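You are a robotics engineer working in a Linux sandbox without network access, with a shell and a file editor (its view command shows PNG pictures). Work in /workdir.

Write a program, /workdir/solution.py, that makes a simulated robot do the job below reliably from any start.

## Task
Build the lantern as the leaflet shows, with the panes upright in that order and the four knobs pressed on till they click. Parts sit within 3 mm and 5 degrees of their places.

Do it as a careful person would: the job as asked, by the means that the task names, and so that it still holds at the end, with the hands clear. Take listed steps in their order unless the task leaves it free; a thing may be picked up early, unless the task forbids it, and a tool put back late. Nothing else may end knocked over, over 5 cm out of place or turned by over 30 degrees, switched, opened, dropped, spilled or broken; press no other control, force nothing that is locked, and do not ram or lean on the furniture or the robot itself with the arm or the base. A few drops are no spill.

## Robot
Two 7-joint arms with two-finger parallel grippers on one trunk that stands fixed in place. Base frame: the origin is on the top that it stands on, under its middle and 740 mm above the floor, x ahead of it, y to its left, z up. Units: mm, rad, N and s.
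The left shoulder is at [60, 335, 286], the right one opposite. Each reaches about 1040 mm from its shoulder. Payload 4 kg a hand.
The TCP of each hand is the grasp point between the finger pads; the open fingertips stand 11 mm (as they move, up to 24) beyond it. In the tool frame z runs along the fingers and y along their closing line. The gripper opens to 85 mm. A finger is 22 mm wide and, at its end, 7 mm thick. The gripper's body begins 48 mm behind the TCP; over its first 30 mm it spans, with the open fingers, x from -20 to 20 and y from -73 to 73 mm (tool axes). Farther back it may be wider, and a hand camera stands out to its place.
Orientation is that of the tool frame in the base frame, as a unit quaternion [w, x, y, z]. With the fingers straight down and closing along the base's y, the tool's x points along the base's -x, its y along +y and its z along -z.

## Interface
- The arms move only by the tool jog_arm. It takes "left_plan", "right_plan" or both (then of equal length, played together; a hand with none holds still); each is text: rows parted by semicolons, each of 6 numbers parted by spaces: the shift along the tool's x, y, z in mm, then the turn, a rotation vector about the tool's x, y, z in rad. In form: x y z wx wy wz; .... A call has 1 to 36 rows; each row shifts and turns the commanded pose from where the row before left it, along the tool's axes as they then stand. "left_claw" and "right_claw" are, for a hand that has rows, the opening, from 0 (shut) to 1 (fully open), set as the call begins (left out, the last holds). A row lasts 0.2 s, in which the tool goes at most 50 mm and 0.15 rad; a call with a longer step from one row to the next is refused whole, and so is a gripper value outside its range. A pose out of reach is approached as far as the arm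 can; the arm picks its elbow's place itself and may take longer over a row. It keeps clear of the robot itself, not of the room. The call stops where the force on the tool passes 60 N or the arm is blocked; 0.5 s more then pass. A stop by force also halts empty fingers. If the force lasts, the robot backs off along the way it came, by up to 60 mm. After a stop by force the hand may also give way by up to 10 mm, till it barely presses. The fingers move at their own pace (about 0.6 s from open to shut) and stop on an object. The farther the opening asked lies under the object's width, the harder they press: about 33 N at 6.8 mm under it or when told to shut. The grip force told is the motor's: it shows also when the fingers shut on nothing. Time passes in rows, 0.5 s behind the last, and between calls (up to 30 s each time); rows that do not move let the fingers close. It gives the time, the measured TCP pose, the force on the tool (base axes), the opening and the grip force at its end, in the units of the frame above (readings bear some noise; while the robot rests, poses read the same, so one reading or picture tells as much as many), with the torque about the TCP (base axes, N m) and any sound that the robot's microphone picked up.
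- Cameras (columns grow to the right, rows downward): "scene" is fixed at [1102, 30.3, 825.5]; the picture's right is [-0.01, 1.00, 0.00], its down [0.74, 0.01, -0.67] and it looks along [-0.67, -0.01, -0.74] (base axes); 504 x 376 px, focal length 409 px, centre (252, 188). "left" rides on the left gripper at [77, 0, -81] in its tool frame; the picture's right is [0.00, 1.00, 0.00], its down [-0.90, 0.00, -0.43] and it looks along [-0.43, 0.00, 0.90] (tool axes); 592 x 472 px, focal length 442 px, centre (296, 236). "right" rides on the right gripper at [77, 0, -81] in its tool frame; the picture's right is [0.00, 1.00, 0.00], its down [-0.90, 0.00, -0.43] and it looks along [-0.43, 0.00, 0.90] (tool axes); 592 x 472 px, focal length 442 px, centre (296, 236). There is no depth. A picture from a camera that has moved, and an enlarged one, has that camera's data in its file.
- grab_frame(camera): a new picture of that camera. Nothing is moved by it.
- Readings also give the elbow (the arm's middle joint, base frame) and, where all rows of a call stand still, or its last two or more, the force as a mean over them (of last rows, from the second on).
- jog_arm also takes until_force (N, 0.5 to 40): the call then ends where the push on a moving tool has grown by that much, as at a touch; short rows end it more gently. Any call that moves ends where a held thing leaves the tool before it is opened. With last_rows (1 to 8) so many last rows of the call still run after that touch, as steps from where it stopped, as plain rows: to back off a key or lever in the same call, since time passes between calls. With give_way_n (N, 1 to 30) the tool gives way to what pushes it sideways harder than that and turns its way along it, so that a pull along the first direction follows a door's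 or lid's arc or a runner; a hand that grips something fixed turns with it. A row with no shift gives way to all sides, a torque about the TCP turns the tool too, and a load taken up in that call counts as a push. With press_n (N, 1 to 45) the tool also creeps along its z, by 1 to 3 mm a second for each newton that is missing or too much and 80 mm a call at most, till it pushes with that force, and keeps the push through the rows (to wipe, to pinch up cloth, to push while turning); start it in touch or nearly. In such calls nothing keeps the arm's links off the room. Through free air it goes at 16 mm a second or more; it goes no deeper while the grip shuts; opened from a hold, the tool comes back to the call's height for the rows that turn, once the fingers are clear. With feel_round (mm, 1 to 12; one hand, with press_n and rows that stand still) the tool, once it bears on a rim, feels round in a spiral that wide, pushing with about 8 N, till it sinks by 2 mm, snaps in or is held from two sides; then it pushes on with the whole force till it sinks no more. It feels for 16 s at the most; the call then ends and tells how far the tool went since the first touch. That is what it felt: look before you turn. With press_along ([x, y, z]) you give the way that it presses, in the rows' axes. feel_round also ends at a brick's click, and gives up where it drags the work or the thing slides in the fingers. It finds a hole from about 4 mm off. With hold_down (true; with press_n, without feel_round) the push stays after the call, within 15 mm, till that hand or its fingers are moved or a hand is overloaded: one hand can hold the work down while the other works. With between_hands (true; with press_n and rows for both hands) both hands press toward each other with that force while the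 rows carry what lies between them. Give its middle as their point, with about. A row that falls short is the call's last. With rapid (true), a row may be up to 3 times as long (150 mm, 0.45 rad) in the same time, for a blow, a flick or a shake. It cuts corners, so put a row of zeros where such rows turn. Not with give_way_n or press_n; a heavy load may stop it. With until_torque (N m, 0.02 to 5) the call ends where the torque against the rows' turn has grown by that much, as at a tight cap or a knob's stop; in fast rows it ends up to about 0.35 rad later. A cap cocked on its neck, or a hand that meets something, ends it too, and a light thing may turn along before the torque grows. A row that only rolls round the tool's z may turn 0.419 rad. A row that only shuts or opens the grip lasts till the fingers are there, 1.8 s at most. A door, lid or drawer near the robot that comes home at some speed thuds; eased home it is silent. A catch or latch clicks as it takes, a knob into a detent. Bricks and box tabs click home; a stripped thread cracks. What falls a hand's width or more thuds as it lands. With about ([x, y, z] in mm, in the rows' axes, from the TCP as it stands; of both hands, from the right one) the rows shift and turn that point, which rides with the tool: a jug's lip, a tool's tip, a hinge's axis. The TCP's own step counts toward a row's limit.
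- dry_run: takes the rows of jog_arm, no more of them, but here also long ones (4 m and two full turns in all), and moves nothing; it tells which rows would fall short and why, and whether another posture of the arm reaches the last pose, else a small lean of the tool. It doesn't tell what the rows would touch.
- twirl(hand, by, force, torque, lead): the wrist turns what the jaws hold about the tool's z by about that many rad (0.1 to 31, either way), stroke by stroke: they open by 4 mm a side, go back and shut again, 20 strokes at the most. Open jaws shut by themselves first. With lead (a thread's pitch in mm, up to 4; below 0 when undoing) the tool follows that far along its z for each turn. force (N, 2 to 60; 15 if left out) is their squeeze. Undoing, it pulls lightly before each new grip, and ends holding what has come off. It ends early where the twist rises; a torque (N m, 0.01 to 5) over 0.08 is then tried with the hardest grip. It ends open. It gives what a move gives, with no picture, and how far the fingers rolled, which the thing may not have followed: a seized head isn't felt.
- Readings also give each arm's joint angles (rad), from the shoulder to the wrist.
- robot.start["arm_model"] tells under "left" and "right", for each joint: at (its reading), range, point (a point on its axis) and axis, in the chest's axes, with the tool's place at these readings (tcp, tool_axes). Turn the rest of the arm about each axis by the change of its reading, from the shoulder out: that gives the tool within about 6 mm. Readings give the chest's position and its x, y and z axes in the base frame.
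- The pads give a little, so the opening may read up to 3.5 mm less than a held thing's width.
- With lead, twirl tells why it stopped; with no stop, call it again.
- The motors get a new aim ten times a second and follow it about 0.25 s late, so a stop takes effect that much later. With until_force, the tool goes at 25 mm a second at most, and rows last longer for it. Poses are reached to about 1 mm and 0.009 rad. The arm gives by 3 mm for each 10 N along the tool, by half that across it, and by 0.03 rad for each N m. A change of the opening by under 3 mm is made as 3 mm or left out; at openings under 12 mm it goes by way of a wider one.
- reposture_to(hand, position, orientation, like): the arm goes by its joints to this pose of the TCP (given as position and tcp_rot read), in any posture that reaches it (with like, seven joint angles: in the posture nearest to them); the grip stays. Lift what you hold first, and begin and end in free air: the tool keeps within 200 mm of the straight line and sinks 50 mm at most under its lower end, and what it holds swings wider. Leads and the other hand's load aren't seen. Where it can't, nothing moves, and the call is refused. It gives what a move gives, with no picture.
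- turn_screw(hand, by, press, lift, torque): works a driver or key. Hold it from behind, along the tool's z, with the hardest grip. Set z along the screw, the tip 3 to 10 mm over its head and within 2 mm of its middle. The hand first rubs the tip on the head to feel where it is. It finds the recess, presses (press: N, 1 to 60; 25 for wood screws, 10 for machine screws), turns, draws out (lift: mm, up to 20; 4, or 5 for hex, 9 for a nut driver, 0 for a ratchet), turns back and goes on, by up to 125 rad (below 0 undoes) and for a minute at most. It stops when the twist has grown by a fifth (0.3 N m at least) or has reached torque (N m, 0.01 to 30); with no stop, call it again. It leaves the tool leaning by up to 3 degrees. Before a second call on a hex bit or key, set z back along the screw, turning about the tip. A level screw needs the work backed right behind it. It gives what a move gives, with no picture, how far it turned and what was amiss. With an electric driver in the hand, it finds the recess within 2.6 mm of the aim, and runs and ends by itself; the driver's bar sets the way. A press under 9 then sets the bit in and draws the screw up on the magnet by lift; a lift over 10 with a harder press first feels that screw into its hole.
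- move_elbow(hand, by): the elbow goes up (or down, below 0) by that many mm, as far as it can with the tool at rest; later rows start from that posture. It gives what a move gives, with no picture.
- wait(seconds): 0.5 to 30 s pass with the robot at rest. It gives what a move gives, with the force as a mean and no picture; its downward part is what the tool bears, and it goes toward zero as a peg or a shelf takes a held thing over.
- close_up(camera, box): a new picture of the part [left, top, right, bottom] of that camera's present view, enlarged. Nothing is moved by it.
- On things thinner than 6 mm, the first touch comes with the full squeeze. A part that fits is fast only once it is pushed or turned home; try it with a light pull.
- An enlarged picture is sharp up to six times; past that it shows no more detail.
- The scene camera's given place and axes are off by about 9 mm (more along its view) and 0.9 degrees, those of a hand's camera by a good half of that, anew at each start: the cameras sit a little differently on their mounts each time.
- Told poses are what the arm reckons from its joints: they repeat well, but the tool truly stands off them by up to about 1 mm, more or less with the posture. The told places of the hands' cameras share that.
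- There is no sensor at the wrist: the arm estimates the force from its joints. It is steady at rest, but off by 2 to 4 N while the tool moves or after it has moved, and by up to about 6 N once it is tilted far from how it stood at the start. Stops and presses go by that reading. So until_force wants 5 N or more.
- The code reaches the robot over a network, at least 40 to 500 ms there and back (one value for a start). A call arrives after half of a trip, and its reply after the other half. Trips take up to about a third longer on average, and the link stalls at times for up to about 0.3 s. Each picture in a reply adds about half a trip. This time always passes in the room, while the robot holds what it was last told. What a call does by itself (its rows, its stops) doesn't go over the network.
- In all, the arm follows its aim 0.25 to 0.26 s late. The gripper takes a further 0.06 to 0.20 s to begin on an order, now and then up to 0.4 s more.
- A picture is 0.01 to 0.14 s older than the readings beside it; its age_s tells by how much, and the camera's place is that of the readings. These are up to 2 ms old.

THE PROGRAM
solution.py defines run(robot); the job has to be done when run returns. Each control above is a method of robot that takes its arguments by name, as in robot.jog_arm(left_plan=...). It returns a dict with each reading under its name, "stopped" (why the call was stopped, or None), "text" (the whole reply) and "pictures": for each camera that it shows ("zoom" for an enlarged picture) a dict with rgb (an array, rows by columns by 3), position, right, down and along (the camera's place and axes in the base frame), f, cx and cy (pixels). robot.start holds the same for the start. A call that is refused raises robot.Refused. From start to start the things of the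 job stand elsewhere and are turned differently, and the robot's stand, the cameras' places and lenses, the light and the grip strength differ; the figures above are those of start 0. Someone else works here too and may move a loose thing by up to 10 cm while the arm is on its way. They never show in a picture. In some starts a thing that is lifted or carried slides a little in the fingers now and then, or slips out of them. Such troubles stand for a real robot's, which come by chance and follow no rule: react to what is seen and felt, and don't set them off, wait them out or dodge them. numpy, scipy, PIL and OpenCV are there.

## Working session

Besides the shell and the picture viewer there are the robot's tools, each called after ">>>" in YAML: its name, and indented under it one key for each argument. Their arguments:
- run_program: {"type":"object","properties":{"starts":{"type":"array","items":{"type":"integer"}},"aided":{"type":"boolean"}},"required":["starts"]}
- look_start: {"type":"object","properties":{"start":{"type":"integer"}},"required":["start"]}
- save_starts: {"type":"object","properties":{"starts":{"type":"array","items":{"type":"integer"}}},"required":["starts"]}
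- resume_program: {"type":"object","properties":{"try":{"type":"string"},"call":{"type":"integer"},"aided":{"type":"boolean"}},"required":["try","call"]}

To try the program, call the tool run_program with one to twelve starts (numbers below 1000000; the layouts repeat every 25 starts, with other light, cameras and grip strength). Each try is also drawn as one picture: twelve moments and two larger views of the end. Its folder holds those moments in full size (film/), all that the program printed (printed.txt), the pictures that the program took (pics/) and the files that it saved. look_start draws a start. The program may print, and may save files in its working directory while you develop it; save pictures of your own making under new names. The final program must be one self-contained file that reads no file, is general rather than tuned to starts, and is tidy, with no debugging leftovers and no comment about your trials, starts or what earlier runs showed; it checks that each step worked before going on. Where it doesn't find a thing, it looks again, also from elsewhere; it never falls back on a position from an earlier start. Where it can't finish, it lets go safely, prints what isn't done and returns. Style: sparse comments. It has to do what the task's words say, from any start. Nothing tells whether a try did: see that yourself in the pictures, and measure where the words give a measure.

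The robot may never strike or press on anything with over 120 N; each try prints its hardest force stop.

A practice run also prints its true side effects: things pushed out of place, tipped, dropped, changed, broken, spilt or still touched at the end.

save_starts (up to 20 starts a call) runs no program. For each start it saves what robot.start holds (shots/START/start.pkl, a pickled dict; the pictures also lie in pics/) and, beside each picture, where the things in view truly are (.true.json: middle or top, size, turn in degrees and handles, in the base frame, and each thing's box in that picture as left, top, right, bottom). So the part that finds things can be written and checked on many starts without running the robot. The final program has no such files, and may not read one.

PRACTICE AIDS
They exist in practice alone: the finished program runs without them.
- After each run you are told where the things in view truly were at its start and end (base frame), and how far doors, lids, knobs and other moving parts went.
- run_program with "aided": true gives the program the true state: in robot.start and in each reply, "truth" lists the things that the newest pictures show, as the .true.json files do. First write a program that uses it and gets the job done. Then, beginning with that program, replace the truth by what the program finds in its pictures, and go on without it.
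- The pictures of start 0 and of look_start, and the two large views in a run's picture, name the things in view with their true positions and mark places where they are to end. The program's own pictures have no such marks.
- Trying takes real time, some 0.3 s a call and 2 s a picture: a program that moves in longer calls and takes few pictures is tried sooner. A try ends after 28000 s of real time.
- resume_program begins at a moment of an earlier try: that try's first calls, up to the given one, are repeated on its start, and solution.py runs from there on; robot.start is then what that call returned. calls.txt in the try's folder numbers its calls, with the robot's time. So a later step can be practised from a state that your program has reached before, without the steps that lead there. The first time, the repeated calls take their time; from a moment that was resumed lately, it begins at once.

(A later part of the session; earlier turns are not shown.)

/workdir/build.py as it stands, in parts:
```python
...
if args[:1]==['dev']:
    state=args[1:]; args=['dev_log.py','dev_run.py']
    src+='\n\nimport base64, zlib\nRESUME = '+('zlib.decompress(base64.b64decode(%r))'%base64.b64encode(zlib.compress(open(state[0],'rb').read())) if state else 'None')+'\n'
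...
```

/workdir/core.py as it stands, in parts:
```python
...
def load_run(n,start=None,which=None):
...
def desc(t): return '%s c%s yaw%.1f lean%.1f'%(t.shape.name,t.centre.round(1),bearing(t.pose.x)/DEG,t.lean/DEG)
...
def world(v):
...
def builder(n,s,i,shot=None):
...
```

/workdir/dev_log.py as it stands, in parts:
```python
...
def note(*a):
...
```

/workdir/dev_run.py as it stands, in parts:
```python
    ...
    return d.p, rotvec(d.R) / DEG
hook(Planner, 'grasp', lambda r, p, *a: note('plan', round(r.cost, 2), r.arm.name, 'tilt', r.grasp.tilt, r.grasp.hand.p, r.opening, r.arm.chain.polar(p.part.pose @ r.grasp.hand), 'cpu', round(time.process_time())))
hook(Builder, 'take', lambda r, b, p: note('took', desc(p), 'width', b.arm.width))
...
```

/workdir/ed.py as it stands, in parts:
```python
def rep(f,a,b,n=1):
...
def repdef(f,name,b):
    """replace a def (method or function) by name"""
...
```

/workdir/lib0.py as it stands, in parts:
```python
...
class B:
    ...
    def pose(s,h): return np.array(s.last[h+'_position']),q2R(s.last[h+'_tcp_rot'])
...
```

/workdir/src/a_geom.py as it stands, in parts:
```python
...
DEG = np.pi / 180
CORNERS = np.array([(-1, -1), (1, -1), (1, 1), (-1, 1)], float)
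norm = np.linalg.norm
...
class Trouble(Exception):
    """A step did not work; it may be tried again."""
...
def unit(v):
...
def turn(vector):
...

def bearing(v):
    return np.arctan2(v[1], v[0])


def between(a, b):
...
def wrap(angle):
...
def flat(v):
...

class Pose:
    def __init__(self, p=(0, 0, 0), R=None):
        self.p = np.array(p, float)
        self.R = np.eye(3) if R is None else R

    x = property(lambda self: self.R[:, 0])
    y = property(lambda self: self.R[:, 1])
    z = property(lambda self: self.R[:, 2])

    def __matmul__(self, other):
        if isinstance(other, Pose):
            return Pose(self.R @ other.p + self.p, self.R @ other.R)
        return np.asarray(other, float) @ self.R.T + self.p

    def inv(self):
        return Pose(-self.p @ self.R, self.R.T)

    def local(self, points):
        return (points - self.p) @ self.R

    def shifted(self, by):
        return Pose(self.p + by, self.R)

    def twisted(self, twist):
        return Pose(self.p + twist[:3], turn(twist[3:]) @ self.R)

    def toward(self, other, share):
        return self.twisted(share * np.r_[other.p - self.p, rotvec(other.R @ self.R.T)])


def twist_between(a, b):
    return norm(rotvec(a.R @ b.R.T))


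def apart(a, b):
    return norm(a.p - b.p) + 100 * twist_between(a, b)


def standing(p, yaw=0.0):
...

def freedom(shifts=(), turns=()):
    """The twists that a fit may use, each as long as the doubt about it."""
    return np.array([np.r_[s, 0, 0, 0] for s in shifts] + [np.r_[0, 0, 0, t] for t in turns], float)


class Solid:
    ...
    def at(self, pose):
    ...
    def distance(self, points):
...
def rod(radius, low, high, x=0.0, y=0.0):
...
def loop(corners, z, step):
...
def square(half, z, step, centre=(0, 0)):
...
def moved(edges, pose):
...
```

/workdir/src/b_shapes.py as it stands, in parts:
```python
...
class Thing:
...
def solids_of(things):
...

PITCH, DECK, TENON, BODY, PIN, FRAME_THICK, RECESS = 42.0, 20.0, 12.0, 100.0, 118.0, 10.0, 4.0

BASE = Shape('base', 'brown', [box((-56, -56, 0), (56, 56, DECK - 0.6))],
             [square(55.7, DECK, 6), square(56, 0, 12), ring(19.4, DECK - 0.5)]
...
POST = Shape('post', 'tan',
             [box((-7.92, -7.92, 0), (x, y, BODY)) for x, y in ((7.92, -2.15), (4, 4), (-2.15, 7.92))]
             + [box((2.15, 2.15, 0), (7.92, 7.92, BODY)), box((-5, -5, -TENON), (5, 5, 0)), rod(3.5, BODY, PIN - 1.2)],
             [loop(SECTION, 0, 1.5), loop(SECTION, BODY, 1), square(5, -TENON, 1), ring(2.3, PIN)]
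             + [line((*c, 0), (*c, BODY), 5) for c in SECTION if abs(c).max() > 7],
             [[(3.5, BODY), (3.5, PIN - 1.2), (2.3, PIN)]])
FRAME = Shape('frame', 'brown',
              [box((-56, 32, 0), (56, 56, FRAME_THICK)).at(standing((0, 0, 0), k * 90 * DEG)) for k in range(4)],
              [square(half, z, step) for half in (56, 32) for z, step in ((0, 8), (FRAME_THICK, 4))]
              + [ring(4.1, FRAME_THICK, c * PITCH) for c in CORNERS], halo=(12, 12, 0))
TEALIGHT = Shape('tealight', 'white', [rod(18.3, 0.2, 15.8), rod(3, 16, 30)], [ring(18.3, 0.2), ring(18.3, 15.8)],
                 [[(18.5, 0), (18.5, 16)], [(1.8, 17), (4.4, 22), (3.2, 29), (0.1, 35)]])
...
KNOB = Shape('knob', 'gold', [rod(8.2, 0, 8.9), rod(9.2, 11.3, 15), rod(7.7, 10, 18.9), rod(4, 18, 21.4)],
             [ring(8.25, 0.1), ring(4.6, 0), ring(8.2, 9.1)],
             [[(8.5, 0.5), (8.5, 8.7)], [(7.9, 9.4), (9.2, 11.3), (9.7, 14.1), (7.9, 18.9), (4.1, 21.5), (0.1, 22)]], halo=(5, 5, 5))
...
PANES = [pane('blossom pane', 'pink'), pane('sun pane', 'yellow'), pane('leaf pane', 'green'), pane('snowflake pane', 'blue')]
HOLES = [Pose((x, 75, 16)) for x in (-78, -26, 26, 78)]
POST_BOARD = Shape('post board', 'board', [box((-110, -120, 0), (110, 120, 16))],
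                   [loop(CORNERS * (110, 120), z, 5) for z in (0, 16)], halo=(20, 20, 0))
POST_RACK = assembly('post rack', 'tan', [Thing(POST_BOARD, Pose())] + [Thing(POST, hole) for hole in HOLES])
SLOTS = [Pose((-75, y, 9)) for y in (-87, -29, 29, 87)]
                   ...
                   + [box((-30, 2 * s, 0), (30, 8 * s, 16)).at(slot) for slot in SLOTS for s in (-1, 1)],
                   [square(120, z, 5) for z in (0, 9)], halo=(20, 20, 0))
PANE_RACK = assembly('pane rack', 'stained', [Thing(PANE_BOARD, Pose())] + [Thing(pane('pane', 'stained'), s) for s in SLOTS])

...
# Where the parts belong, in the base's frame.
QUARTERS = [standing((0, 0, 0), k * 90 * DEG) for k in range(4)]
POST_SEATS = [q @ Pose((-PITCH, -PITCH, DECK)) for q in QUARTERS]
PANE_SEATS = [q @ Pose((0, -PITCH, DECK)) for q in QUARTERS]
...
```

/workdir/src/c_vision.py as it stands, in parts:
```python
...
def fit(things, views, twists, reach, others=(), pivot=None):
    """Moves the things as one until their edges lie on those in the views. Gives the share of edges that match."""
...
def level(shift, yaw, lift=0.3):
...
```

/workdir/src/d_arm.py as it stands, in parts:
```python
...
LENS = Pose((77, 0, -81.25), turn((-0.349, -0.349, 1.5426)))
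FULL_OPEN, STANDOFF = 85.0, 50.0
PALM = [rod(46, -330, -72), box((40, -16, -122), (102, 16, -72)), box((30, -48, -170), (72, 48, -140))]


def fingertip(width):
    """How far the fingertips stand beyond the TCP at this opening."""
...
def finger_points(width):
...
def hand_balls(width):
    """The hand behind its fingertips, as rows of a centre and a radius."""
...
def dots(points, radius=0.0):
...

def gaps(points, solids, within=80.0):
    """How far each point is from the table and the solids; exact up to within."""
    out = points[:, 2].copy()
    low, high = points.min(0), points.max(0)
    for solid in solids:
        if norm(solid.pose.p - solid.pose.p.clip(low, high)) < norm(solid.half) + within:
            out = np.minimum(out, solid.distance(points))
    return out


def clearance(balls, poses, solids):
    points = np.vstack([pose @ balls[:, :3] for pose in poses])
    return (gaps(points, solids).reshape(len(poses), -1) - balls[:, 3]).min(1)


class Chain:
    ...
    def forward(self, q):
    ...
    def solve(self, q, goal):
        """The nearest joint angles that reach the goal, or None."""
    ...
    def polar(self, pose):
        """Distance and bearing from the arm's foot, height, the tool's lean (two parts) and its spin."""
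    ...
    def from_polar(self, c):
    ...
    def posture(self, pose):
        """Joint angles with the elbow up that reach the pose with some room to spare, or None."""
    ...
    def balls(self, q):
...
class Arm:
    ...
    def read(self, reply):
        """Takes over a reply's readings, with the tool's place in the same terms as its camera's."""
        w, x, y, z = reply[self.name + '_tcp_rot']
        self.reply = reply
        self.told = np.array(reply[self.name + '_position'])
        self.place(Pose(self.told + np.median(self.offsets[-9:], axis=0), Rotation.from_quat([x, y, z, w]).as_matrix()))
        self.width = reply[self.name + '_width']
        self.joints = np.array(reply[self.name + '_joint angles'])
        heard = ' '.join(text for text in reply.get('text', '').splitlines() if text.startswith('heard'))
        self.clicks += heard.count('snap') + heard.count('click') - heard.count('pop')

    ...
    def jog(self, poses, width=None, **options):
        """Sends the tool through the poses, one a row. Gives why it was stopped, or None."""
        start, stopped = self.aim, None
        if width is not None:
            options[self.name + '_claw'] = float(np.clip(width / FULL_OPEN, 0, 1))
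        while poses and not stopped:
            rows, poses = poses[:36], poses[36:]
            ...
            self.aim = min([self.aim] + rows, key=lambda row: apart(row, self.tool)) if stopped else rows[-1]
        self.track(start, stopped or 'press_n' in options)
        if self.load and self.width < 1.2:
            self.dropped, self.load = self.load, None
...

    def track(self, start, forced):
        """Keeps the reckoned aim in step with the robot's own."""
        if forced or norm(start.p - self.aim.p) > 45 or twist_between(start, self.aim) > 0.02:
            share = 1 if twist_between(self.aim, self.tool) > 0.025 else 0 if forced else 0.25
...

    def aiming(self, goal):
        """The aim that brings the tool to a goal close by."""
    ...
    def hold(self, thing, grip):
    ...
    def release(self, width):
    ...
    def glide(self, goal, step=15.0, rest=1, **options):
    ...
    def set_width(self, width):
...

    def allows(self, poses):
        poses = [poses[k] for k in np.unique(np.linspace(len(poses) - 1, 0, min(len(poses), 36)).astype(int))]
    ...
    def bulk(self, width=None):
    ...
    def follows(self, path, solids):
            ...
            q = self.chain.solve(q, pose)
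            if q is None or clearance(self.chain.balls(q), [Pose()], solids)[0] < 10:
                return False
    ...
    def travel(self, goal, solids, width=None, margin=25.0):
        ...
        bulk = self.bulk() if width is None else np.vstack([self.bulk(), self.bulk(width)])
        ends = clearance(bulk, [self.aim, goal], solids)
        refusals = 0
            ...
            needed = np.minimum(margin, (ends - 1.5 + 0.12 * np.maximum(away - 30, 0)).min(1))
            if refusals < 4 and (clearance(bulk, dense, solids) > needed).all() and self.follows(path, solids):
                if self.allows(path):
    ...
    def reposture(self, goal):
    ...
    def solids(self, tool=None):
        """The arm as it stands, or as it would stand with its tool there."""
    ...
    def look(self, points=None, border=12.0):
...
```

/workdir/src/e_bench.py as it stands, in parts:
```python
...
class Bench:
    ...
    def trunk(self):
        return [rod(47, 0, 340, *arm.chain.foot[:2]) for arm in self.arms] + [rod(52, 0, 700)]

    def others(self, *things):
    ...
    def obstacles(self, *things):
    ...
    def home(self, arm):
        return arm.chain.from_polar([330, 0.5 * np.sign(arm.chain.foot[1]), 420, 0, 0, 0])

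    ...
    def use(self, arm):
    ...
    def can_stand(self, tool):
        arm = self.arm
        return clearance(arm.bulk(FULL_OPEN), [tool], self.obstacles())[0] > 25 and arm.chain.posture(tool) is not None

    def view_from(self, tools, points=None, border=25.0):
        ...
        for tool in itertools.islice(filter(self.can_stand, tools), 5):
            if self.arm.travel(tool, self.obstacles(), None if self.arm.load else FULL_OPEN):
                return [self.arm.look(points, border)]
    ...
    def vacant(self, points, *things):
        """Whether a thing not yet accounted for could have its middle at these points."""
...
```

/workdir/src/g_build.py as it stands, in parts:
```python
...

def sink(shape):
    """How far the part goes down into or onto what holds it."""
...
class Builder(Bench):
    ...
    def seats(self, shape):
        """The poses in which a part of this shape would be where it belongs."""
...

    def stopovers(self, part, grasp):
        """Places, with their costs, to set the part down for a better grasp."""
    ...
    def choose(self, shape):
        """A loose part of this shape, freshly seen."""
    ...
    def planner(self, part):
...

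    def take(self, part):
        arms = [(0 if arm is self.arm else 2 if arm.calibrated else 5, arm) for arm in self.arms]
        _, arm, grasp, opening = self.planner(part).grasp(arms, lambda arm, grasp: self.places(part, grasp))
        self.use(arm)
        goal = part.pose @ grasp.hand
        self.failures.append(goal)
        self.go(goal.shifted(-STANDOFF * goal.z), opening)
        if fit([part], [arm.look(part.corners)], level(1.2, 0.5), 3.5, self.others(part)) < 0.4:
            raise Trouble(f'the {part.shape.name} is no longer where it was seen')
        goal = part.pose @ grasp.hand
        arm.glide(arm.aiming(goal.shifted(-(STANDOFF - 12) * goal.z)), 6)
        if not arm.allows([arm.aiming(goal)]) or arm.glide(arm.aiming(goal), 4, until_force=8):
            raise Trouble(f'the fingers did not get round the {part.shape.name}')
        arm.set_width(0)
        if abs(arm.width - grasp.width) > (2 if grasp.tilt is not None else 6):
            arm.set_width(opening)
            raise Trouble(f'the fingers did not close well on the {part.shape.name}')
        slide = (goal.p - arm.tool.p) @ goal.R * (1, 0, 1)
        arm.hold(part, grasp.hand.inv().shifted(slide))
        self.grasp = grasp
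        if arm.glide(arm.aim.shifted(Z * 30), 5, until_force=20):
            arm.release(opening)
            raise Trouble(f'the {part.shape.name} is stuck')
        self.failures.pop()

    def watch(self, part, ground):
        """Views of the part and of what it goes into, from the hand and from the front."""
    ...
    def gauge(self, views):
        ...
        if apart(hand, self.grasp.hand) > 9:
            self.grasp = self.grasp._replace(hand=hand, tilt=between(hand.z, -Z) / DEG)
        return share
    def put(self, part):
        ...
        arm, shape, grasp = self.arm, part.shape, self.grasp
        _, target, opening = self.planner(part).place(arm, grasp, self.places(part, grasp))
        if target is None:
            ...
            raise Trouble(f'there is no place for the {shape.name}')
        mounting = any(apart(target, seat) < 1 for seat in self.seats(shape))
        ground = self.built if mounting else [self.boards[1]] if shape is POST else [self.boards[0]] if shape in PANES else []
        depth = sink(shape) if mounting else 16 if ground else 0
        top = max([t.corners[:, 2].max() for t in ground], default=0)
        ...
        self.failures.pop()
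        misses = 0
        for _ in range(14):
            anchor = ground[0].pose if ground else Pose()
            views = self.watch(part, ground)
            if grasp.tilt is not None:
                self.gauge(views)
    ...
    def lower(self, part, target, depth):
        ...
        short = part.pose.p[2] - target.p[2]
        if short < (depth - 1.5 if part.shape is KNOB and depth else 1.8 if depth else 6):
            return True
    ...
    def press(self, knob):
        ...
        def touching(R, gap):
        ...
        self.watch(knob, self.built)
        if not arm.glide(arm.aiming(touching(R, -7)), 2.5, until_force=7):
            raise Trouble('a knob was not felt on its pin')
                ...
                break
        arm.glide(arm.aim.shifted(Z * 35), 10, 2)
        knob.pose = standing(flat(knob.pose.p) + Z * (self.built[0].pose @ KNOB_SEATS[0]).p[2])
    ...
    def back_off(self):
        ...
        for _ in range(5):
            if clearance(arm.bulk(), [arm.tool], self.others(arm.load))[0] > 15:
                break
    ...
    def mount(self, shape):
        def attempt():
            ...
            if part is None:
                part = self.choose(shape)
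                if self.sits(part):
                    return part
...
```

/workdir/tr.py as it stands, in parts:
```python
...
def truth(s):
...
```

```bash
cd /workdir
cat > t.py <<'E'
from ed import *
rep('a','''class Pose:
    def __init__''','''class Pose:
    """A place and a turn, or a batch of them."""

    def __init__''')
rep('a','''    x = property(lambda self: self.R[:, 0])
    y = property(lambda self: self.R[:, 1])
    z = property(lambda self: self.R[:, 2])

    def __matmul__(self, other):
        if isinstance(other, Pose):
            return Pose(self.R @ other.p + self.p, self.R @ other.R)
        return np.asarray(other, float) @ self.R.T + self.p
''','''    x = property(lambda self: self.R[..., 0])
    y = property(lambda self: self.R[..., 1])
    z = property(lambda self: self.R[..., 2])

    def __getitem__(self, which):
        return Pose(self.p[which], self.R[which])

    def __matmul__(self, other):
        if isinstance(other, Pose):
            return Pose((self.R @ other.p[..., None])[..., 0] + self.p, self.R @ other.R)
        points = np.asarray(other, float)
        return points @ self.R.swapaxes(-1, -2) + (self.p if points.ndim == 1 else self.p[..., None, :])
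''')
rep('a','''def twist_between(a, b):''','''def stack(poses):
    return Pose([pose.p for pose in poses], np.array([pose.R for pose in poses]))


def twist_between(a, b):''')
repdef('a','twist_between','''def twist_between(a, b):
    return 2 * np.arcsin(np.minimum(norm(a.R - b.R, axis=(-2, -1)) / 8 ** 0.5, 1))''')
repdef('a','apart','''def apart(a, b):
    return norm(a.p - b.p, axis=-1) + 100 * twist_between(a, b)''')
repdef('a','bearing','''def bearing(v):
    return np.arctan2(v[..., 1], v[..., 0])''')
rep('a','''def freedom(''','''def spins(count):
    return [standing((0, 0, 0), 2 * np.pi * k / count) for k in range(count)]


def tilted(degrees):
    return Pose(R=turn(Y * degrees * DEG))


def freedom(''')
rep('b','''QUARTERS = [standing((0, 0, 0), k * 90 * DEG) for k in range(4)]
''','')
rep('b','''118.0, 10.0, 4.0
''','''118.0, 10.0, 4.0
QUARTERS = spins(4)
''')
rep('b','.at(standing((0, 0, 0), k * 90 * DEG)) for k in range(4)]','.at(quarter) for quarter in QUARTERS]')
rep('b','''[loop(CORNERS * (110, 120), z, 5) for z in (0, 16)], halo''','''[loop(CORNERS * (110, 120), z, 5) for z in (0, 16)] + [moved(square(5.5, 0, 1.5), hole) for hole in HOLES],
                   halo''')
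rep('b','''[square(120, z, 5) for z in (0, 9)], halo''','''[square(120, z, 5) for z in (0, 9)]
                   + [moved(loop(CORNERS * (30, 3) + (0, y), 16, 4), slot) for slot in SLOTS for y in (-5, 5)], halo''')
repdef('d','gaps','''def gaps(points, solids, within=80.0):
    """How far each point is from the table and the solids; exact up to within."""
    out = points[:, 2].copy()
    low, high = points.min(0, initial=1e4), points.max(0, initial=-1e4)
    squares = np.einsum('ij,ij->i', points, points)
    for solid in solids:
        centre, reach = solid.pose.p, norm(solid.half) + within
        if norm(centre - centre.clip(low, high)) < reach:
            near = np.flatnonzero(squares - points @ (2 * centre) < reach ** 2 - centre @ centre)
            out[near] = np.minimum(out[near], solid.distance(points[near]))
    return out''')
repdef('d','clearance','''def clearance(balls, poses, solids):
    """The least gap between the solids and the balls (rows of a centre and a radius) in each pose."""
    points = poses @ balls[:, :3]
    return (gaps(points.reshape(-1, 3), solids, balls[:, 3].max() + 30).reshape(points.shape[:-1]) - balls[:, 3]).min(-1)''')
rep('d','clearance(self.chain.balls(q), [Pose()], solids)[0] < 10','clearance(self.chain.balls(q), Pose(), solids) < 15')
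rep('d','clearance(bulk, [self.aim, goal], solids)','clearance(bulk, stack([self.aim, goal]), solids)')
rep('d','clearance(bulk, dense, solids)','clearance(bulk, stack(dense), solids)')
rep('e','clearance(arm.bulk(FULL_OPEN), [tool], self.obstacles())[0] > 25','clearance(arm.bulk(FULL_OPEN), tool, self.obstacles()) > 25')
rep('g','clearance(arm.bulk(), [arm.tool], self.others(arm.load))[0] > 15','clearance(arm.bulk(), arm.tool, self.others(arm.load)) > 15')
# arm
rep('d','''        self.width = reply[self.name + '_width']
''','''        self.width, self.squeeze = reply[self.name + '_width'], reply[self.name + '_finger_force']
''')
rep('d','''        self.track(start, stopped or 'press_n' in options)
        if self.load and self.width < 1.2:''','''        if 'the measured one' in str(stopped):
            self.aim = self.tool
        self.track(start, stopped or 'press_n' in options)
        if self.load and (self.width < 1.2 or self.squeeze < 3 or 'left the tool' in str(stopped)):''')
rep('d','''        if forced or norm(start.p - self.aim.p) > 45 or twist_between(start, self.aim) > 0.02:''','''        moved_far = norm(start.p - self.aim.p) > 45 or twist_between(start, self.aim) > 0.02
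        if forced or moved_far or norm(self.tool.p - self.aim.p) > 3:''')
rep('d','''    def allows(self''','''    def close_on(self, width, gently):
        """Shuts the fingers on a thing this wide; gently, they go only just under its width."""
        if not gently:
            return self.set_width(0)
        for under in (1.6, 2.6):
            self.set_width(width + 6)
            self.set_width(width - under)
            if self.squeeze > 12:
                break

    def allows(self''')
E
python3 t.py; grep -n "v46\]\|v45\]\|v44\]" runs/016_start9/log.txt | cut -c1-200; cat show.py
```

```text
94:[c165 t387 v45]   likeliest 3 tealight c[ 468.2 -340.1   13.7] yaw-88.0 lean134.9/-176 0.68 0.93
95:[c165 t387 v45]   likeliest 3 tealight c[ 468.2 -340.1   13.7] yaw-88.0 lean134.9/-176 0.68 0.93
96:[c165 t387 v45] inspect True tealight c[ 468.2 -340.1   13.7] yaw-88.0 lean134.9/-176
97:[c165 t387 v45] plan 19.03 left tilt 105 [-4.59 17.15  6.24] 51 [777.24  -1.03  31.89   0.29  -0.51  -2.21] cpu 160
98:[c176 t423 v46] took tealight c[ 468.1 -339.6   43.7] yaw-88.6 lean134.7/-177 width 36.9
99:[c176 t423 v46]   no way to [748.25  -0.45  57.97  -0.35  -0.99  -0.34]
100:[c176 t423 v46] TROUBLE the left arm found no free way
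101:[c178 t431 v46]     jog_arm stopped in row 29 (left hand): the force on the tool passed its limit at 60 N (the readings are from after the stop); the commanded pose is now the measured one []
102:[c178 t431 v46] TROUBLE the left arm did not arrive (stopped in row 29 (left hand): the force on the tool passed its limit at 60 N (the readings are from after the stop); the commanded pose is now
103:[c180 t438 v46]   arrived off [ 2.84 -4.5  -4.22] 0.02081500146902134
# show.py run start cols width views... (view[:worldview]; 'n-' = no overlay)
from core import *
n,s,cols,w=map(int,sys.argv[1:5]); ims=[]
for a in sys.argv[5:]:
    i=int(a.rstrip('-').split(':')[0]); v=load_run(n,s,[i])[0]
    j=int(a.split(':')[1]) if ':' in a else i
    u=load_run(n,s,[j])[0]
    if u.camera.name==v.camera.name: v.camera.mount=u.mount
    im=draw(v,[] if a.endswith('-') else world(u),k=max(1,w/v.size[0])); cv2.putText(im,a,(3,16),0,.6,(255,0,255),2); ims.append(im)
mont(ims,'v/a.png',cols,w,int(w*.8))
```

```bash
cd /workdir && grep -n "" runs/016_start9/log.txt | sed -n 100,112p | cut -c1-200; ls runs/016_start9/film; python3 - <<'E'
from core import *
for i in (46,47):
    v=load_run(16,9,[i])[0]; print([desc(t) for t in world(v)]); p,R=v.info['extra']['tool']; print(p,R)
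b=builder(16,9,46)
a=b.arms[1]
for i in (46,47):
    v=load_run(16,9,[i])[0]; T=Pose(*v.info['extra']['tool']); q=a.chain.posture(T); print(q, a.chain.polar(T)); 
    if q is not None: print(a.chain.forward(q)[1])
print(b.arms[0].chain.forward(b.arms[0].joints)[1])
E
```

```text
100:[c176 t423 v46] TROUBLE the left arm found no free way
101:[c178 t431 v46]     jog_arm stopped in row 29 (left hand): the force on the tool passed its limit at 60 N (the readings are from after the stop); the commanded pose is now the measured one []
102:[c178 t431 v46] TROUBLE the left arm did not arrive (stopped in row 29 (left hand): the force on the tool passed its limit at 60 N (the readings are from after the stop); the commanded pose is now
103:[c180 t438 v46]   arrived off [ 2.84 -4.5  -4.22] 0.02081500146902134
104:[c181 t438 v47]   gauge 1 0.76 [ 1.49  0.03 -0.47] [-0.04  0.96  0.13]
105:[c181 t438 v47]   off [-2.01 13.53 22.51] [-1.8  -0.77  0.81] drift [0. 0. 0.] 1
106:[c183 t444 v47]     jog_arm stopped in row 10 (left hand): touch []
107:[c183 t444 v47]   lower True [-0.12  2.27  2.62] [-0.34 -0.04  0.43]
108:[c185 t448 v47] PUT False tealight c[ 483.3 -350.4   27.2] yaw4.6 lean44.7/-75 [  15.82 -158.98    0.43] [42.67 13.26  5.03]
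109:[c185 t448 v47] TROUBLE the tealight does not sit in its place
110:[c188 t460 v47]   arrived off [-4.07 -0.09 -2.5 ] 0.007253496592279591
111:[c194 t467 v49]   likeliest 3 tealight c[ 484.4 -343.2   15.5] yaw-130.3 lean0.7/131 0.72 0.84
112:[c194 t467 v49]   likeliest 3 tealight c[ 484.4 -343.2   15.5] yaw-130.3 lean0.7/131 0.72 0.84
00_0s.png
01_25s.png
02_69s.png
03_99s.png
04_155s.png
05_197s.png
06_305s.png
07_383s.png
08_536s.png
09_670s.png
10_882s.png
11_935s.png
['base c[ 478.2 -180.4    9.7] yaw70.2 lean0.0', 'leaflet c[368.6  26.1 133.4] yaw2.1 lean62.0', 'pane board c[ 756.5 -224.1   13.1] yaw-16.4 lean0.0', 'blossom pane c[ 692.7 -175.2   59.1] yaw-16.4 lean0.0', 'sun pane c[ 660.1 -286.5   59.1] yaw-16.4 lean0.0', 'leaf pane c[ 709.1 -119.5   59.1] yaw-16.4 lean0.0', 'snowflake pane c[ 676.4 -230.8   59.1] yaw-16.4 lean0.0', 'frame c[ 849.3 -267.1   14. ] yaw175.4 lean0.0', 'post board c[ 249.9 -209.3    9. ] yaw0.0 lean0.0', 'post c[ 171.9 -134.3   69.4] yaw0.0 lean0.0', 'post c[ 223.9 -134.3   69.4] yaw0.0 lean0.0', 'post c[ 275.9 -134.3   69.4] yaw0.0 lean0.0', 'post c[ 327.9 -134.2   69.4] yaw0.0 lean0.0', 'knob c[ 126.6 -148.    19.7] yaw-121.1 lean0.0', 'knob c[ 214.8 -202.1   26.7] yaw-63.9 lean0.0', 'knob c[ 265.5 -200.3   27.3] yaw37.8 lean140.0', 'knob c[ 199.  -267.5   20.3] yaw20.8 lean140.0', 'tealight c[ 468.2 -340.1   13.7] yaw-88.0 lean134.9']
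[ 436.12 -322.06   73.93] [[-0.86  0.15  0.48]
 [ 0.01  0.96 -0.27]
 [-0.51 -0.23 -0.83]]
['base c[ 478.2 -180.4    9.7] yaw70.2 lean0.0', 'leaflet c[368.6  26.1 133.4] yaw2.1 lean62.0', 'pane board c[ 756.5 -224.1   13.1] yaw-16.4 lean0.0', 'blossom pane c[ 692.7 -175.2   59.1] yaw-16.4 lean0.0', 'sun pane c[ 660.1 -286.5   59.1] yaw-16.4 lean0.0', 'leaf pane c[ 709.1 -119.5   59.1] yaw-16.4 lean0.0', 'snowflake pane c[ 676.4 -230.8   59.1] yaw-16.4 lean0.0', 'frame c[ 849.3 -267.1   14. ] yaw175.4 lean0.0', 'post board c[ 249.9 -209.3    9. ] yaw0.0 lean0.0', 'post c[ 171.9 -134.3   69.4] yaw0.0 lean0.0', 'post c[ 223.9 -134.3   69.4] yaw0.0 lean0.0', 'post c[ 275.9 -134.3   69.4] yaw0.0 lean0.0', 'post c[ 327.9 -134.2   69.4] yaw0.0 lean0.0', 'knob c[ 126.6 -148.    19.7] yaw-121.1 lean0.0', 'knob c[ 214.8 -202.1   26.7] yaw-63.9 lean0.0', 'knob c[ 265.5 -200.3   27.3] yaw37.8 lean140.0', 'knob c[ 199.  -267.5   20.3] yaw20.8 lean140.0', 'tealight c[ 485.9 -356.    47.9] yaw4.6 lean44.0']
[ 480.6  -337.14   53.86] [[ 0.12 -0.96  0.24]
 [-0.47 -0.27 -0.84]
 [ 0.87 -0.01 -0.49]]
[1.36 1.02 0.35 1.19 0.16 0.51 1.87] [752.81  -1.05  73.93   0.3   -0.5   -2.18]
[[  59.9   330.    157.4 ]
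 [  65.16  331.15  285.7 ]
 [ 109.53  157.64  396.37]
 [ 142.07  -19.6   505.03]
 [ 236.02 -165.53  389.5 ]
 [ 286.54 -238.46  331.66]
 [ 367.37 -283.68  192.22]]
[ 0.57  1.19 -0.51  1.5   0.42 -0.41  0.29] [788.71  -1.01  53.86  -0.3   -1.02  -0.3 ]
[[  59.9   330.    157.4 ]
 [  62.82  334.52  285.7 ]
 [ 230.33  234.    364.16]
 [ 390.33  124.08  445.39]
 [ 399.86  -10.31  286.27]
 [ 406.62  -76.56  203.92]
 [ 446.45 -217.45  122.77]]
[[  59.9  -330.    157.4 ]
 [  57.32 -334.75  285.7 ]
 [  61.46 -344.29  495.92]
 [  71.79 -342.66  706.15]
 [ 256.84 -437.45  721.63]
 [ 349.52 -488.26  729.5 ]
 [ 349.55 -488.15  562.  ]]
```

```bash
cd /workdir && cat > src/f_plan.py <<'E'


# ---------------------------------------------------------------- planning a grasp

Grasp = namedtuple('Grasp', 'hand width exact')  # hand: the tool in the part's frame
Choice = namedtuple('Choice', 'cost pose opening')


def symmetries(shape):
    return spins({TEALIGHT: 36, KNOB: 36, POST: 1, FRAME: 4}.get(shape, 2))


def pinches(sites, width, depths, most_tilt, exact=True):
    """Ways to close along the y of each (cost, site), with the fingertips so deep beyond it: costs and a batch of grasps."""
    tips = [(0.5 * rank + 0.12 * abs(aside), Pose((aside, 0, depth - fingertip(width))))
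            for rank, depth in enumerate(depths) for aside in (0, -2.5, 2.5, -5, 5, -7, 7)]
    turns = [tilted(180 + tilt) for tilt in np.arange(-most_tilt, most_tilt + 1, 7.5)]
    costs, hands = priced([(cost + more, site @ tilt @ tip) for cost, site in sites for tilt in turns for more, tip in tips])
    return costs, Grasp(hands, width, exact)


def priced(options):
    return np.array([cost for cost, _ in options], float), stack([pose for _, pose in options])


@lru_cache
def grasps(shape):
    if shape is TEALIGHT:
        return [pinches([(0, Pose(Z * 11))], 37, (8, 5), 180)]
    if shape is KNOB:
        return [pinches([(0, Pose(Z * 13))], 19.4, (9, 6, 4), 180), pinches([(8, Pose(Z * 11))], 23, (7, 4), 60, False)]
    if shape is POST:
        sites = [(cost, Pose(Z * height) @ q) for cost, height in ((0, 84), (0.3, 60), (2, 35), (3, 12)) for q in QUARTERS]
        return [pinches(sites, 16, (18, 10, 6, 3.5), 150)]
    if shape is FRAME:
        return [pinches([(0, Pose((0, 44, 5)) @ half) for half in spins(2)], 24, (3.3, 1.8, 0.2, -1.3), 45)]
    faces = [(0, Pose(Z * 88)), (3, Pose((27, 0, 88))), (3, Pose((-27, 0, 88)))]
    return [pinches(faces, 3, (20, 14, 8), 90), pinches([(6, Pose(Z * 55) @ QUARTERS[1])], 75, (1.5, 0, -1.5), 135)]


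def lean_cost(height):
    """What it costs to point the tool so that its z has this vertical part."""
    return np.where(height < -0.4, (np.arccos(np.clip(-height, -1, 1)) / (35 * DEG)) ** 2, np.inf)


def effort(arm, tools):
    """What it costs the arm to take each pose; infinite where it can't."""
    stretch, bend, joints = arm.chain.sketch(tools)
    cost = lean_cost(tools.z[..., 2]) + (joints[..., 6] / (140 * DEG)) ** 2 + (tools.y[..., 2] / 0.4) ** 2
    cost += np.maximum(stretch - 685, 0) / 15 + np.maximum(290 - stretch, 0) / 20 + np.maximum(bend - 1.7, 0) * 8
    return np.where((stretch > NEAREST) & (stretch < FARTHEST) & (bend < 2), cost, np.inf)


def room(tool, openings, solids):
    """The least gap round the fingers as they come to the pose, or 0 where the hand can't go."""
    poses = stack([tool, tool.shifted(-20 * tool.z), tool.shifted(-STANDOFF * tool.z), tool.shifted(30 * Z)])
    gap = clearance(dots(np.vstack([finger_points(width) for width in openings])), poses, solids).min()
    return gap if gap > 1.2 and clearance(np.vstack([hand_balls(width) for width in openings]), poses, solids).min() > 3 else 0


class Planner:
    """Chooses the arm, the grasp and the place for one part."""

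    def __init__(self, part, solids, failures):
        self.part, self.failures = part, failures
        self.solids = solids  # for each arm, what it has to keep clear of

    def screen(self, arm, tools, width, bound=np.inf):
        """A lower limit to the cost of each pose of the tool; infinite where it is over the bound or plainly blocked."""
        costs = effort(arm, tools) + sum(6 * np.maximum(1 - apart(tools, failed) / 80, 0) for failed in self.failures)
        costs[costs >= bound] = np.inf
        tips = dots([(11 * x, (width / 2 + y) * side, fingertip(width + 7)) for x, side in CORNERS for y in (3.5, 10.5)])
        for balls in (tips, hand_balls(width + 7)[::-3]):
            left = np.isfinite(costs)
            costs[left] += np.where(clearance(balls, tools[left], self.solids[arm]) > 1.2, 0, np.inf)
        return costs

    def reaches(self, arm, tool):
        postures = (arm.chain.posture(tool.shifted(by)) for by in (0, -STANDOFF * tool.z))
        return all(q is not None and arm.chain.is_clear(q, self.solids[arm]) for q in postures)

    def cheapest(self, arm, grasp, costs, poses, bound=np.inf):
        """The cheapest of the part's poses in which the arm can hold it so, with room to open the fingers."""
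        tools = poses @ grasp.hand
        costs = costs + self.screen(arm, tools, grasp.width, bound - costs)
        best = Choice(bound, None, None)
        for k, (extra, spare) in itertools.product(np.argsort(costs)[:40], ((0, 14), (1.5, 7))):
            opening = min(grasp.width + spare, FULL_OPEN)
            gap = costs[k] + extra < best.cost and room(tools[k], (grasp.width, opening), self.solids[arm])
            cost = costs[k] + extra + 0.3 * max(0, 3 - gap)
            if gap and cost < best.cost and self.reaches(arm, tools[k]):
                best = Choice(cost, poses[k], opening)
        return best

    def options(self, arms, places_for):
        """Each arm and grasp that may do, with a lower limit to what taking and placing the part costs."""
        shape = self.part.shape
        for own, (hands, width, exact) in grasps(shape):
            picks = (self.part.pose if exact else Pose(self.part.centre - shape.centre)) @ stack(symmetries(shape))
            costs, places = places_for(exact)
            placing = (costs + lean_cost(hands.z @ places.R[:, 2].T)).min(1)
            unhindered = clearance(hand_balls(width)[::-2], Pose(Z * 999) @ hands, solids_of([Thing(shape, Pose(Z * 999))])) > 2
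            for extra, arm in arms:
                taking = self.screen(arm, picks[None] @ hands[:, None], width).min(1)
                for k in np.flatnonzero(np.isfinite(taking + placing) & unhindered):
                    yield extra + own[k], taking[k], placing[k], arm, Grasp(hands[k], width, exact), picks, (costs, places)

    def grasp(self, arms, places_for):
        """Over the (cost, arm) choices, the best arm and grasp, the tool's pose and the opening to take the part with."""
        best, bound = None, np.inf
        for own, taking, placing, arm, grasp, picks, places in sorted(self.options(arms, places_for), key=lambda o: sum(o[:3])):
            if own + taking + placing >= bound:
                break
            pick = self.cheapest(arm, grasp, 0, picks, bound - own - placing)
            place = pick.pose and self.cheapest(arm, grasp, *places, bound - own - pick.cost)
            if place and place.pose:
                best, bound = (arm, grasp, pick.pose @ grasp.hand, pick.opening), own + pick.cost + place.cost - 0.2
        if best is None:
            raise Trouble(f'the {self.part.shape.name} lies where no hand can take it')
        return best
E
cat > t.py <<'E'
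from ed import *
repdef('d','stretch','''    def sketch(self, tools):
        """With the elbow up: the wrist's distance from the shoulder, its bend and rough joint angles."""
        wrist = tools.p - WRIST * tools.z - self.shoulder
        stretch, out = norm(wrist, axis=-1), unit(flat(wrist))
        d = np.clip(stretch, NEAREST, FARTHEST)
        elbow = np.arccos((d * d - UPPER_ARM ** 2 - FOREARM ** 2) / (2 * UPPER_ARM * FOREARM))
        shoulder = np.arccos(wrist[..., 2] / stretch) - np.arcsin(FOREARM * np.sin(elbow) / d)
        ahead, up = (tools.z * out).sum(-1), tools.z[..., 2]
        bend = np.arccos(np.clip(ahead * np.sin(shoulder + elbow) + up * np.cos(shoulder + elbow), -1, 1))
        spin = wrap(bearing(tools.x * (1 - tools.z[..., 2:]) + tools.z * tools.x[..., 2:]) - bearing(out))
        pitch = wrap(np.arctan2(ahead, up) - shoulder - elbow)
        return stretch, bend, np.stack([self.sense * bearing(out), shoulder, 0 * d, elbow, 0 * d, pitch, self.sense * spin], -1)''')
repdef('d','posture','''    def posture(self, tool):
        """Joint angles with the elbow up that reach the pose with some room to spare, or None."""
        stretch, _, rough = self.sketch(tool)
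        q = self.solve(rough.clip(*self.limits), tool) if NEAREST < stretch < FARTHEST else None
        return q if q is not None and abs(q - rough).max() < 1.3 else None''')
repdef('d','balls','''    def balls(self, q, sway=0.0):
        """The links as balls, which are larger by sway at the elbow."""
        joints = np.c_[self.forward(q)[1][[2, 3, 5]], 52 + sway * np.array([0.5, 1, 0])]
        return np.vstack([np.linspace(joints[0], joints[1], 5), np.linspace(joints[1], joints[2], 7)])

    def is_clear(self, q, solids):
        return clearance(self.balls(q, 70), Pose(), solids) > 12''')
rep('d','''            if q is None or clearance(self.chain.balls(q), Pose(), solids) < 15:''','''            if q is None or not self.chain.is_clear(q, solids):''')
rep('d','''FULL_OPEN, STANDOFF = 85.0, 50.0
''','''FULL_OPEN, STANDOFF = 85.0, 50.0
UPPER_ARM, FOREARM, WRIST, NEAREST, FARTHEST = 421.0, 314.0, 310.0, 250.0, 725.0
''')
rep('e','''+ [rod(52, 0, 700)]''','''+ [rod(55, 0, 120), rod(36, 0, 700)]''')
rep('e','''[330, 0.5 * np.sign(arm.chain.foot[1]), 420, 0, 0, 0]''','''[450, 0.5 * np.sign(arm.chain.foot[1]), 400, 0, 0, 0]''')
repdef('e','go','''    def straighten(self, tolerance):
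        """Where the joints have wandered from the plain posture, goes home and takes that again. Tells whether it did."""
        arm = self.arm
        if abs(arm.joints - arm.chain.sketch(arm.tool)[2])[:6].max() < tolerance:
            return False
        if not arm.travel(self.home(arm), self.obstacles()):
            self.rise(arm)
        arm.reposture(self.home(arm))
        return True

    def travel(self, goal, width=None):
        def arrives():
            return self.arm.travel(goal, self.obstacles(), width)

        return arrives() or (self.straighten(0.6) and arrives())

    def go(self, goal, width=None):
        if not self.travel(goal, width):
            raise Trouble(f'the {self.arm.name} arm found no free way')''')
rep('e','''            if self.arm.travel(tool, self.obstacles(), None if self.arm.load else FULL_OPEN):''','''            if self.travel(tool, None if self.arm.load else FULL_OPEN):''')
repdef('e','unfold','''    def rise(self, arm):
        high = arm.chain.polar(arm.tool)
        high[0], high[2] = min(high[0], 520), 400
        arm.glide(arm.aim.shifted(Z * 30), 30, 0)
        arm.glide(arm.chain.from_polar(high), 40, 0)

    def unfold(self):
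        for arm in self.arms:
            self.rise(arm)
        for arm in self.arms[::-1]:
            arm.reposture(self.home(arm))''')
repdef('g','symmetries','')
repdef('g','stopovers','''    def stands(self, part):
        """The free places in the rack that the part came from, and that rack's board."""
        board, holders, turns = (self.boards[1], HOLES, QUARTERS) if part.shape is POST else (self.boards[0], SLOTS, spins(2))
        poses = [board.pose @ holder @ q for holder in holders for q in turns if part.shape in [POST] + PANES]
        return [pose for pose in poses if self.vacant(pose.p[None] + Z * 40, part)[0]], board''')
repdef('g','places','''    def places(self, part, exact):
        """Where the part may be brought, with the costs: its seats, or stopovers that allow a better grasp."""
        shape = part.shape
        if shape is POST:
            rests = [(14, tilted(90) @ q) for q in QUARTERS]
        elif shape in PANES:
            rests = [(20, tilted(90) @ q) for q in QUARTERS[1::2]]
        else:
            leans = {TEALIGHT: {0: 5, 15: 6, 30: 8, 45: 11, 135: 24}, KNOB: {0: 5, 15: 9, 60: 15, 85: 13, 150: 24}}.get(shape, {0: 5})
            rests = [(cost, tilted(angle)) for lean, cost in leans.items() for angle in {lean, -lean} if exact or not lean]
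        options = [(cost + rank, Pose(spot - Z * (rest @ shape.hull)[:, 2].min() + Z * SLACK) @ yaw @ rest)
                   for cost, rest in rests for rank, spot in enumerate(self.spots) for yaw in spins(12)]
        options += [(8, pose) for pose in self.stands(part)[0] if apart(pose, part.pose) > 20]
        options += [(0, seat.shifted(Z * SLACK * (shape is KNOB))) for seat in self.seats(shape) if exact]
        return priced(options)''')
rep('g','''def sink(shape):''','''SLACK = 2.0  # how far over its rest a part may be let go


def sink(shape):''')
repdef('g','take','''    def take(self, part):
        name, seen = part.shape.name, part.pose
        arms = [(0 if arm is self.arm else 2 if arm.calibrated else 5, arm) for arm in self.arms]
        arm, grasp, goal, opening = self.planner(part).grasp(arms, lambda exact: self.places(part, exact))
        self.failures.append(goal)
        self.use(arm)
        self.go(goal.shifted(-STANDOFF * goal.z), opening)
        if fit([part], [arm.look(part.corners)], level(1.2, 0.5), 3.5, self.others(part)) < 0.4:
            self.failures.pop()
            raise Trouble(f'the {name} is no longer where it was seen')
        goal = part.pose @ seen.inv() @ goal
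        arm.glide(arm.aiming(goal.shifted(-(STANDOFF - 12) * goal.z)), 6)
        if not arm.allows([arm.aiming(goal)]) or (arm.glide(arm.aiming(goal), 4, until_force=8) and apart(arm.tool, goal) > 3):
            raise Trouble(f'the fingers did not get round the {name}')
        arm.close_on(grasp.width, gently=grasp.width > 30)
        if abs(arm.width - grasp.width) > (2 if grasp.exact else 6) or arm.squeeze < 8:
            arm.set_width(opening)
            raise Trouble(f'the fingers did not close well on the {name}')
        slide = (goal.p - arm.tool.p) @ goal.R * (1, 0, 1)
        arm.hold(part, grasp.hand.inv().shifted(slide))
        self.grasp = grasp
        if arm.glide(arm.aim.shifted(Z * 30), 5, until_force=20):
            arm.release(opening)
            raise Trouble(f'the {name} is stuck')
        self.failures.pop()''')
rep('g','''self.grasp._replace(hand=hand, tilt=between(hand.z, -Z) / DEG)''','''self.grasp._replace(hand=hand)''')
rep('g','''self.planner(part).place(arm, grasp, self.places(part, grasp))''','''self.planner(part).cheapest(arm, grasp, *self.places(part, grasp.exact))''')
rep('g','''        mounting = any(apart(target, seat) < 1 for seat in self.seats(shape))
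        ground = self.built if mounting else [self.boards[1]] if shape is POST else [self.boards[0]] if shape in PANES else []
''','''        stands, board = self.stands(part)
        mounting, racking = (any(apart(target, pose) < SLACK + 1 for pose in poses) for poses in (self.seats(shape), stands))
        ground = self.built if mounting else [board] if racking else []
''')
rep('g','''        self.failures.pop()
        misses = 0
''','''        misses = 0
''')
rep('g','''            if grasp.tilt is not None:''','''            if grasp.exact:''')
rep('g','''        if short < (depth - 1.5 if part.shape is KNOB and depth else 1.8 if depth else 6):''','''        if short < (6.5 if part.shape is KNOB or not depth else min(depth - 1.8, 4)):''')
rep('g','touching(R, -7)','touching(R, -12)')
rep('g','''arm.aim.shifted(Z * 35), 10, 2)''','''arm.aim.shifted(Z * 50), 10, 2)''')
rep('g','''                part = self.choose(shape)
''','''                self.straighten(1.4)
                part = self.choose(shape)
''')
rep('dev_run.py','''note('plan', round(r.cost, 2), r.arm.name, 'tilt', r.grasp.tilt, r.grasp.hand.p, r.opening, r.arm.chain.polar(p.part.pose @ r.grasp.hand), 'cpu', round(time.process_time()))''','''note('plan', p.part.shape.name, r[0].name, 'tilt', round(between(r[1].hand.z, -Z) / DEG), r[1].exact, r[1].hand.p, r[3], r[0].chain.polar(r[2]), 'cpu', round(time.process_time()))''')
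E
python3 t.py; cat tr.py; python3 - <<'E'
import json,glob
f=sorted(glob.glob('/workdir/shots/2/pics/*.true.json'))
for g in f:
    print(g); 
    for t in json.load(open(g)): print(t)
E
```

```text
import json,pickle,numpy as np
def truth(s):
    out=[]
    for c in ('scene','left','right'):
        for t in json.load(open(f'shots/{s}/pics/000_{c}.true.json'))['things']:
            if not any(o['name']==t['name'] and o['centre']==t['centre'] for o in out): out.append(t)
    return out
if __name__=='__main__':
  for s in range(27):
    T=truth(s)
    def f(n): return ' '.join('(%d,%d,%d y%d%s)'%(*t['centre'],t['yaw'],' T%d'%t['tilt'] if t['tilt']>3 else '') for t in T if n in t['name'])
    P=[t for t in T if 'post' in t['name']]
    print(s,'base',f('base'),'tea',f('tea'),'frame',f('frame'),'leafl',f('leaflet'),'\n   knobs',f('knob'),'\n   posts',P[0]['centre'][:2],P[-1]['centre'][:2],P[0]['yaw'],'sun',f('sun'),'leaf',f('leaf p'),[t['name'] for t in T if not any(k in t['name'] for k in('lantern','pane','tea'))])
/workdir/shots/2/pics/000_left.true.json
time_s
things
/workdir/shots/2/pics/000_right.true.json
time_s
things
/workdir/shots/2/pics/000_scene.true.json
time_s
things
```

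```bash
cd /workdir && python3 - <<'E'
from tr import truth
for t in truth(9): print({k:v for k,v in t.items() if k!='box'})
for s in range(25): print(s,[sum(n in t['name'] for t in truth(s)) for n in ('knob','post','pane','board','leaflet','frame','tea')], end='; ')
E
```

```text
{'name': 'lantern base', 'centre': [478.0, -180.0, 10.0], 'size': [112.0, 112.0, 20.0], 'yaw': -20.0, 'tilt': 0, 'foot_top_z': [0.0, 20.0]}
{'name': 'battery tealight', 'centre': [429.0, -263.0, 13.0], 'size': [37.0, 37.0, 35.0], 'yaw': -45.0, 'tilt': 135, 'foot_top_z': [-17.0, 43.0]}
{'name': 'lantern post', 'centre': [172.0, -135.0, 69.0], 'size': [16.0, 16.0, 130.0], 'yaw': 0.0, 'tilt': 0, 'foot_top_z': [4.0, 134.0]}
{'name': 'lantern post', 'centre': [224.0, -135.0, 69.0], 'size': [16.0, 16.0, 130.0], 'yaw': 0.0, 'tilt': 0, 'foot_top_z': [4.0, 134.0]}
{'name': 'lantern post', 'centre': [276.0, -135.0, 69.0], 'size': [16.0, 16.0, 130.0], 'yaw': 0.0, 'tilt': 0, 'foot_top_z': [4.0, 134.0]}
{'name': 'lantern post', 'centre': [328.0, -135.0, 69.0], 'size': [16.0, 16.0, 130.0], 'yaw': 0.0, 'tilt': 0, 'foot_top_z': [4.0, 134.0]}
{'name': 'blossom pane', 'centre': [691.0, -177.0, 59.0], 'size': [75.0, 3.0, 99.0], 'yaw': -16.0, 'tilt': 2, 'foot_top_z': [9.0, 108.0]}
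{'name': 'sun pane', 'centre': [658.0, -288.0, 59.0], 'size': [75.0, 3.0, 99.0], 'yaw': -16.0, 'tilt': 2, 'foot_top_z': [9.0, 108.0]}
{'name': 'leaf pane', 'centre': [707.0, -121.0, 59.0], 'size': [75.0, 3.0, 99.0], 'yaw': -16.0, 'tilt': 2, 'foot_top_z': [9.0, 108.0]}
{'name': 'snowflake pane', 'centre': [675.0, -233.0, 59.0], 'size': [75.0, 3.0, 99.0], 'yaw': -16.0, 'tilt': 2, 'foot_top_z': [9.0, 108.0]}
{'name': 'lantern frame', 'centre': [848.0, -269.0, 14.0], 'size': [112.0, 112.0, 10.0], 'yaw': -95.0, 'tilt': 0, 'foot_top_z': [9.0, 19.0]}
{'name': 'lantern knob', 'centre': [198.0, -263.0, 27.0], 'size': [20.0, 20.0, 22.0], 'yaw': 68.0, 'tilt': 0, 'foot_top_z': [16.0, 38.0]}
{'name': 'lantern knob', 'centre': [214.0, -201.0, 27.0], 'size': [20.0, 20.0, 22.0], 'yaw': 43.0, 'tilt': 0, 'foot_top_z': [16.0, 38.0]}
{'name': 'lantern knob', 'centre': [265.0, -199.0, 27.0], 'size': [20.0, 20.0, 22.0], 'yaw': -103.0, 'tilt': 0, 'foot_top_z': [16.0, 38.0]}
{'name': 'lantern leaflet', 'centre': [477.0, 54.0, 133.0], 'size': [420.0, 193.0, 265.0], 'yaw': 1.0, 'tilt': 0, 'foot_top_z': [0.0, 265.0]}
{'name': 'lantern post board', 'centre': [250.0, -210.0, 8.0], 'size': [220.0, 240.0, 16.0], 'yaw': 0.0, 'tilt': 0, 'foot_top_z': [0.0, 16.0]}
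0 [3, 4, 5, 1, 1, 1, 1]; 1 [3, 4, 5, 1, 1, 1, 1]; 2 [3, 5, 4, 1, 1, 1, 1]; 3 [3, 4, 5, 1, 1, 1, 1]; 4 [4, 4, 4, 0, 1, 1, 1]; 5 [4, 4, 4, 0, 1, 1, 1]; 6 [3, 5, 4, 1, 1, 1, 1]; 7 [4, 4, 5, 1, 0, 1, 1]; 8 [3, 5, 4, 1, 1, 1, 1]; 9 [3, 5, 4, 1, 1, 1, 1]; 10 [3, 5, 4, 1, 1, 1, 1]; 11 [3, 4, 5, 1, 1, 1, 1]; 12 [3, 5, 4, 1, 1, 1, 1]; 13 [4, 4, 5, 1, 0, 1, 1]; 14 [3, 5, 5, 2, 0, 1, 1]; 15 [4, 4, 4, 0, 1, 1, 1]; 16 [3, 5, 4, 1, 1, 1, 1]; 17 [3, 4, 5, 1, 1, 1, 1]; 18 [2, 4, 5, 1, 1, 1, 1]; 19 [3, 4, 4, 0, 1, 1, 1]; 20 [3, 4, 5, 1, 1, 1, 1]; 21 [4, 4, 5, 1, 0, 1, 1]; 22 [4, 4, 4, 0, 1, 1, 1]; 23 [4, 4, 4, 0, 1, 1, 1]; 24 [4, 4, 4, 0, 1, 1, 1]; 
```

```bash
cd /workdir && for s in 1 5 7 8 9 18; do grep -h "likeliest.*leaflet" runs/016_start$s/log.txt | cut -c1-150; python3 -c "
from tr import truth
print([(t['centre'],t['yaw']) for t in truth($s) if 'leaflet' in t['name']])"; done; python3 show.py 16 9 3 520 0:13 1:13 2:13 3:13 4:13 9:13
```

```text
[c13 t29 v2]   likeliest 5 leaflet c[473.4  32.7 133.9] yaw-3.9 lean62.0/-94 0.53 0.69
[([467.0, 53.0, 133.0], -3.0)]
[c14 t38 v2]   likeliest 4 leaflet c[261.8 237.  133.1] yaw45.4 lean62.0/-45 0.65 0.71
[([249.0, 253.0, 133.0], 45.0)]
[c67 t146 v20]   likeliest 4 leaflet c[308.2 256.2 132. ] yaw50.2 lean62.0/-40 0.57 0.72
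[]
[c14 t40 v2]   likeliest 5 leaflet c[ 75.  130.6 132.4] yaw-12.1 lean62.0/-102 0.38 0.69
[c47 t105 v14]   likeliest 6 leaflet c[305.6 232.5 133.1] yaw43.4 lean62.0/-47 0.56 0.7
[c80 t170 v26]   likeliest 7 leaflet c[317.  184.6 135.4] yaw44.3 lean62.0/-46 0.5 0.69
[c113 t236 v38]   likeliest 5 leaflet c[328.9 190.2 133.3] yaw45.3 lean62.0/-45 0.58 0.7
[([296.0, 210.0, 133.0], 45.0)]
[c13 t29 v2]   likeliest 7 leaflet c[368.8  20.  133.4] yaw1.7 lean62.0/-88 0.57 0.63
[([477.0, 54.0, 133.0], 1.0)]
[c13 t32 v2]   likeliest 2 leaflet c[479.1  20.6 134.5] yaw1.4 lean62.0/-89 0.6 0.67
[([480.0, 45.0, 133.0], 2.0)]
```

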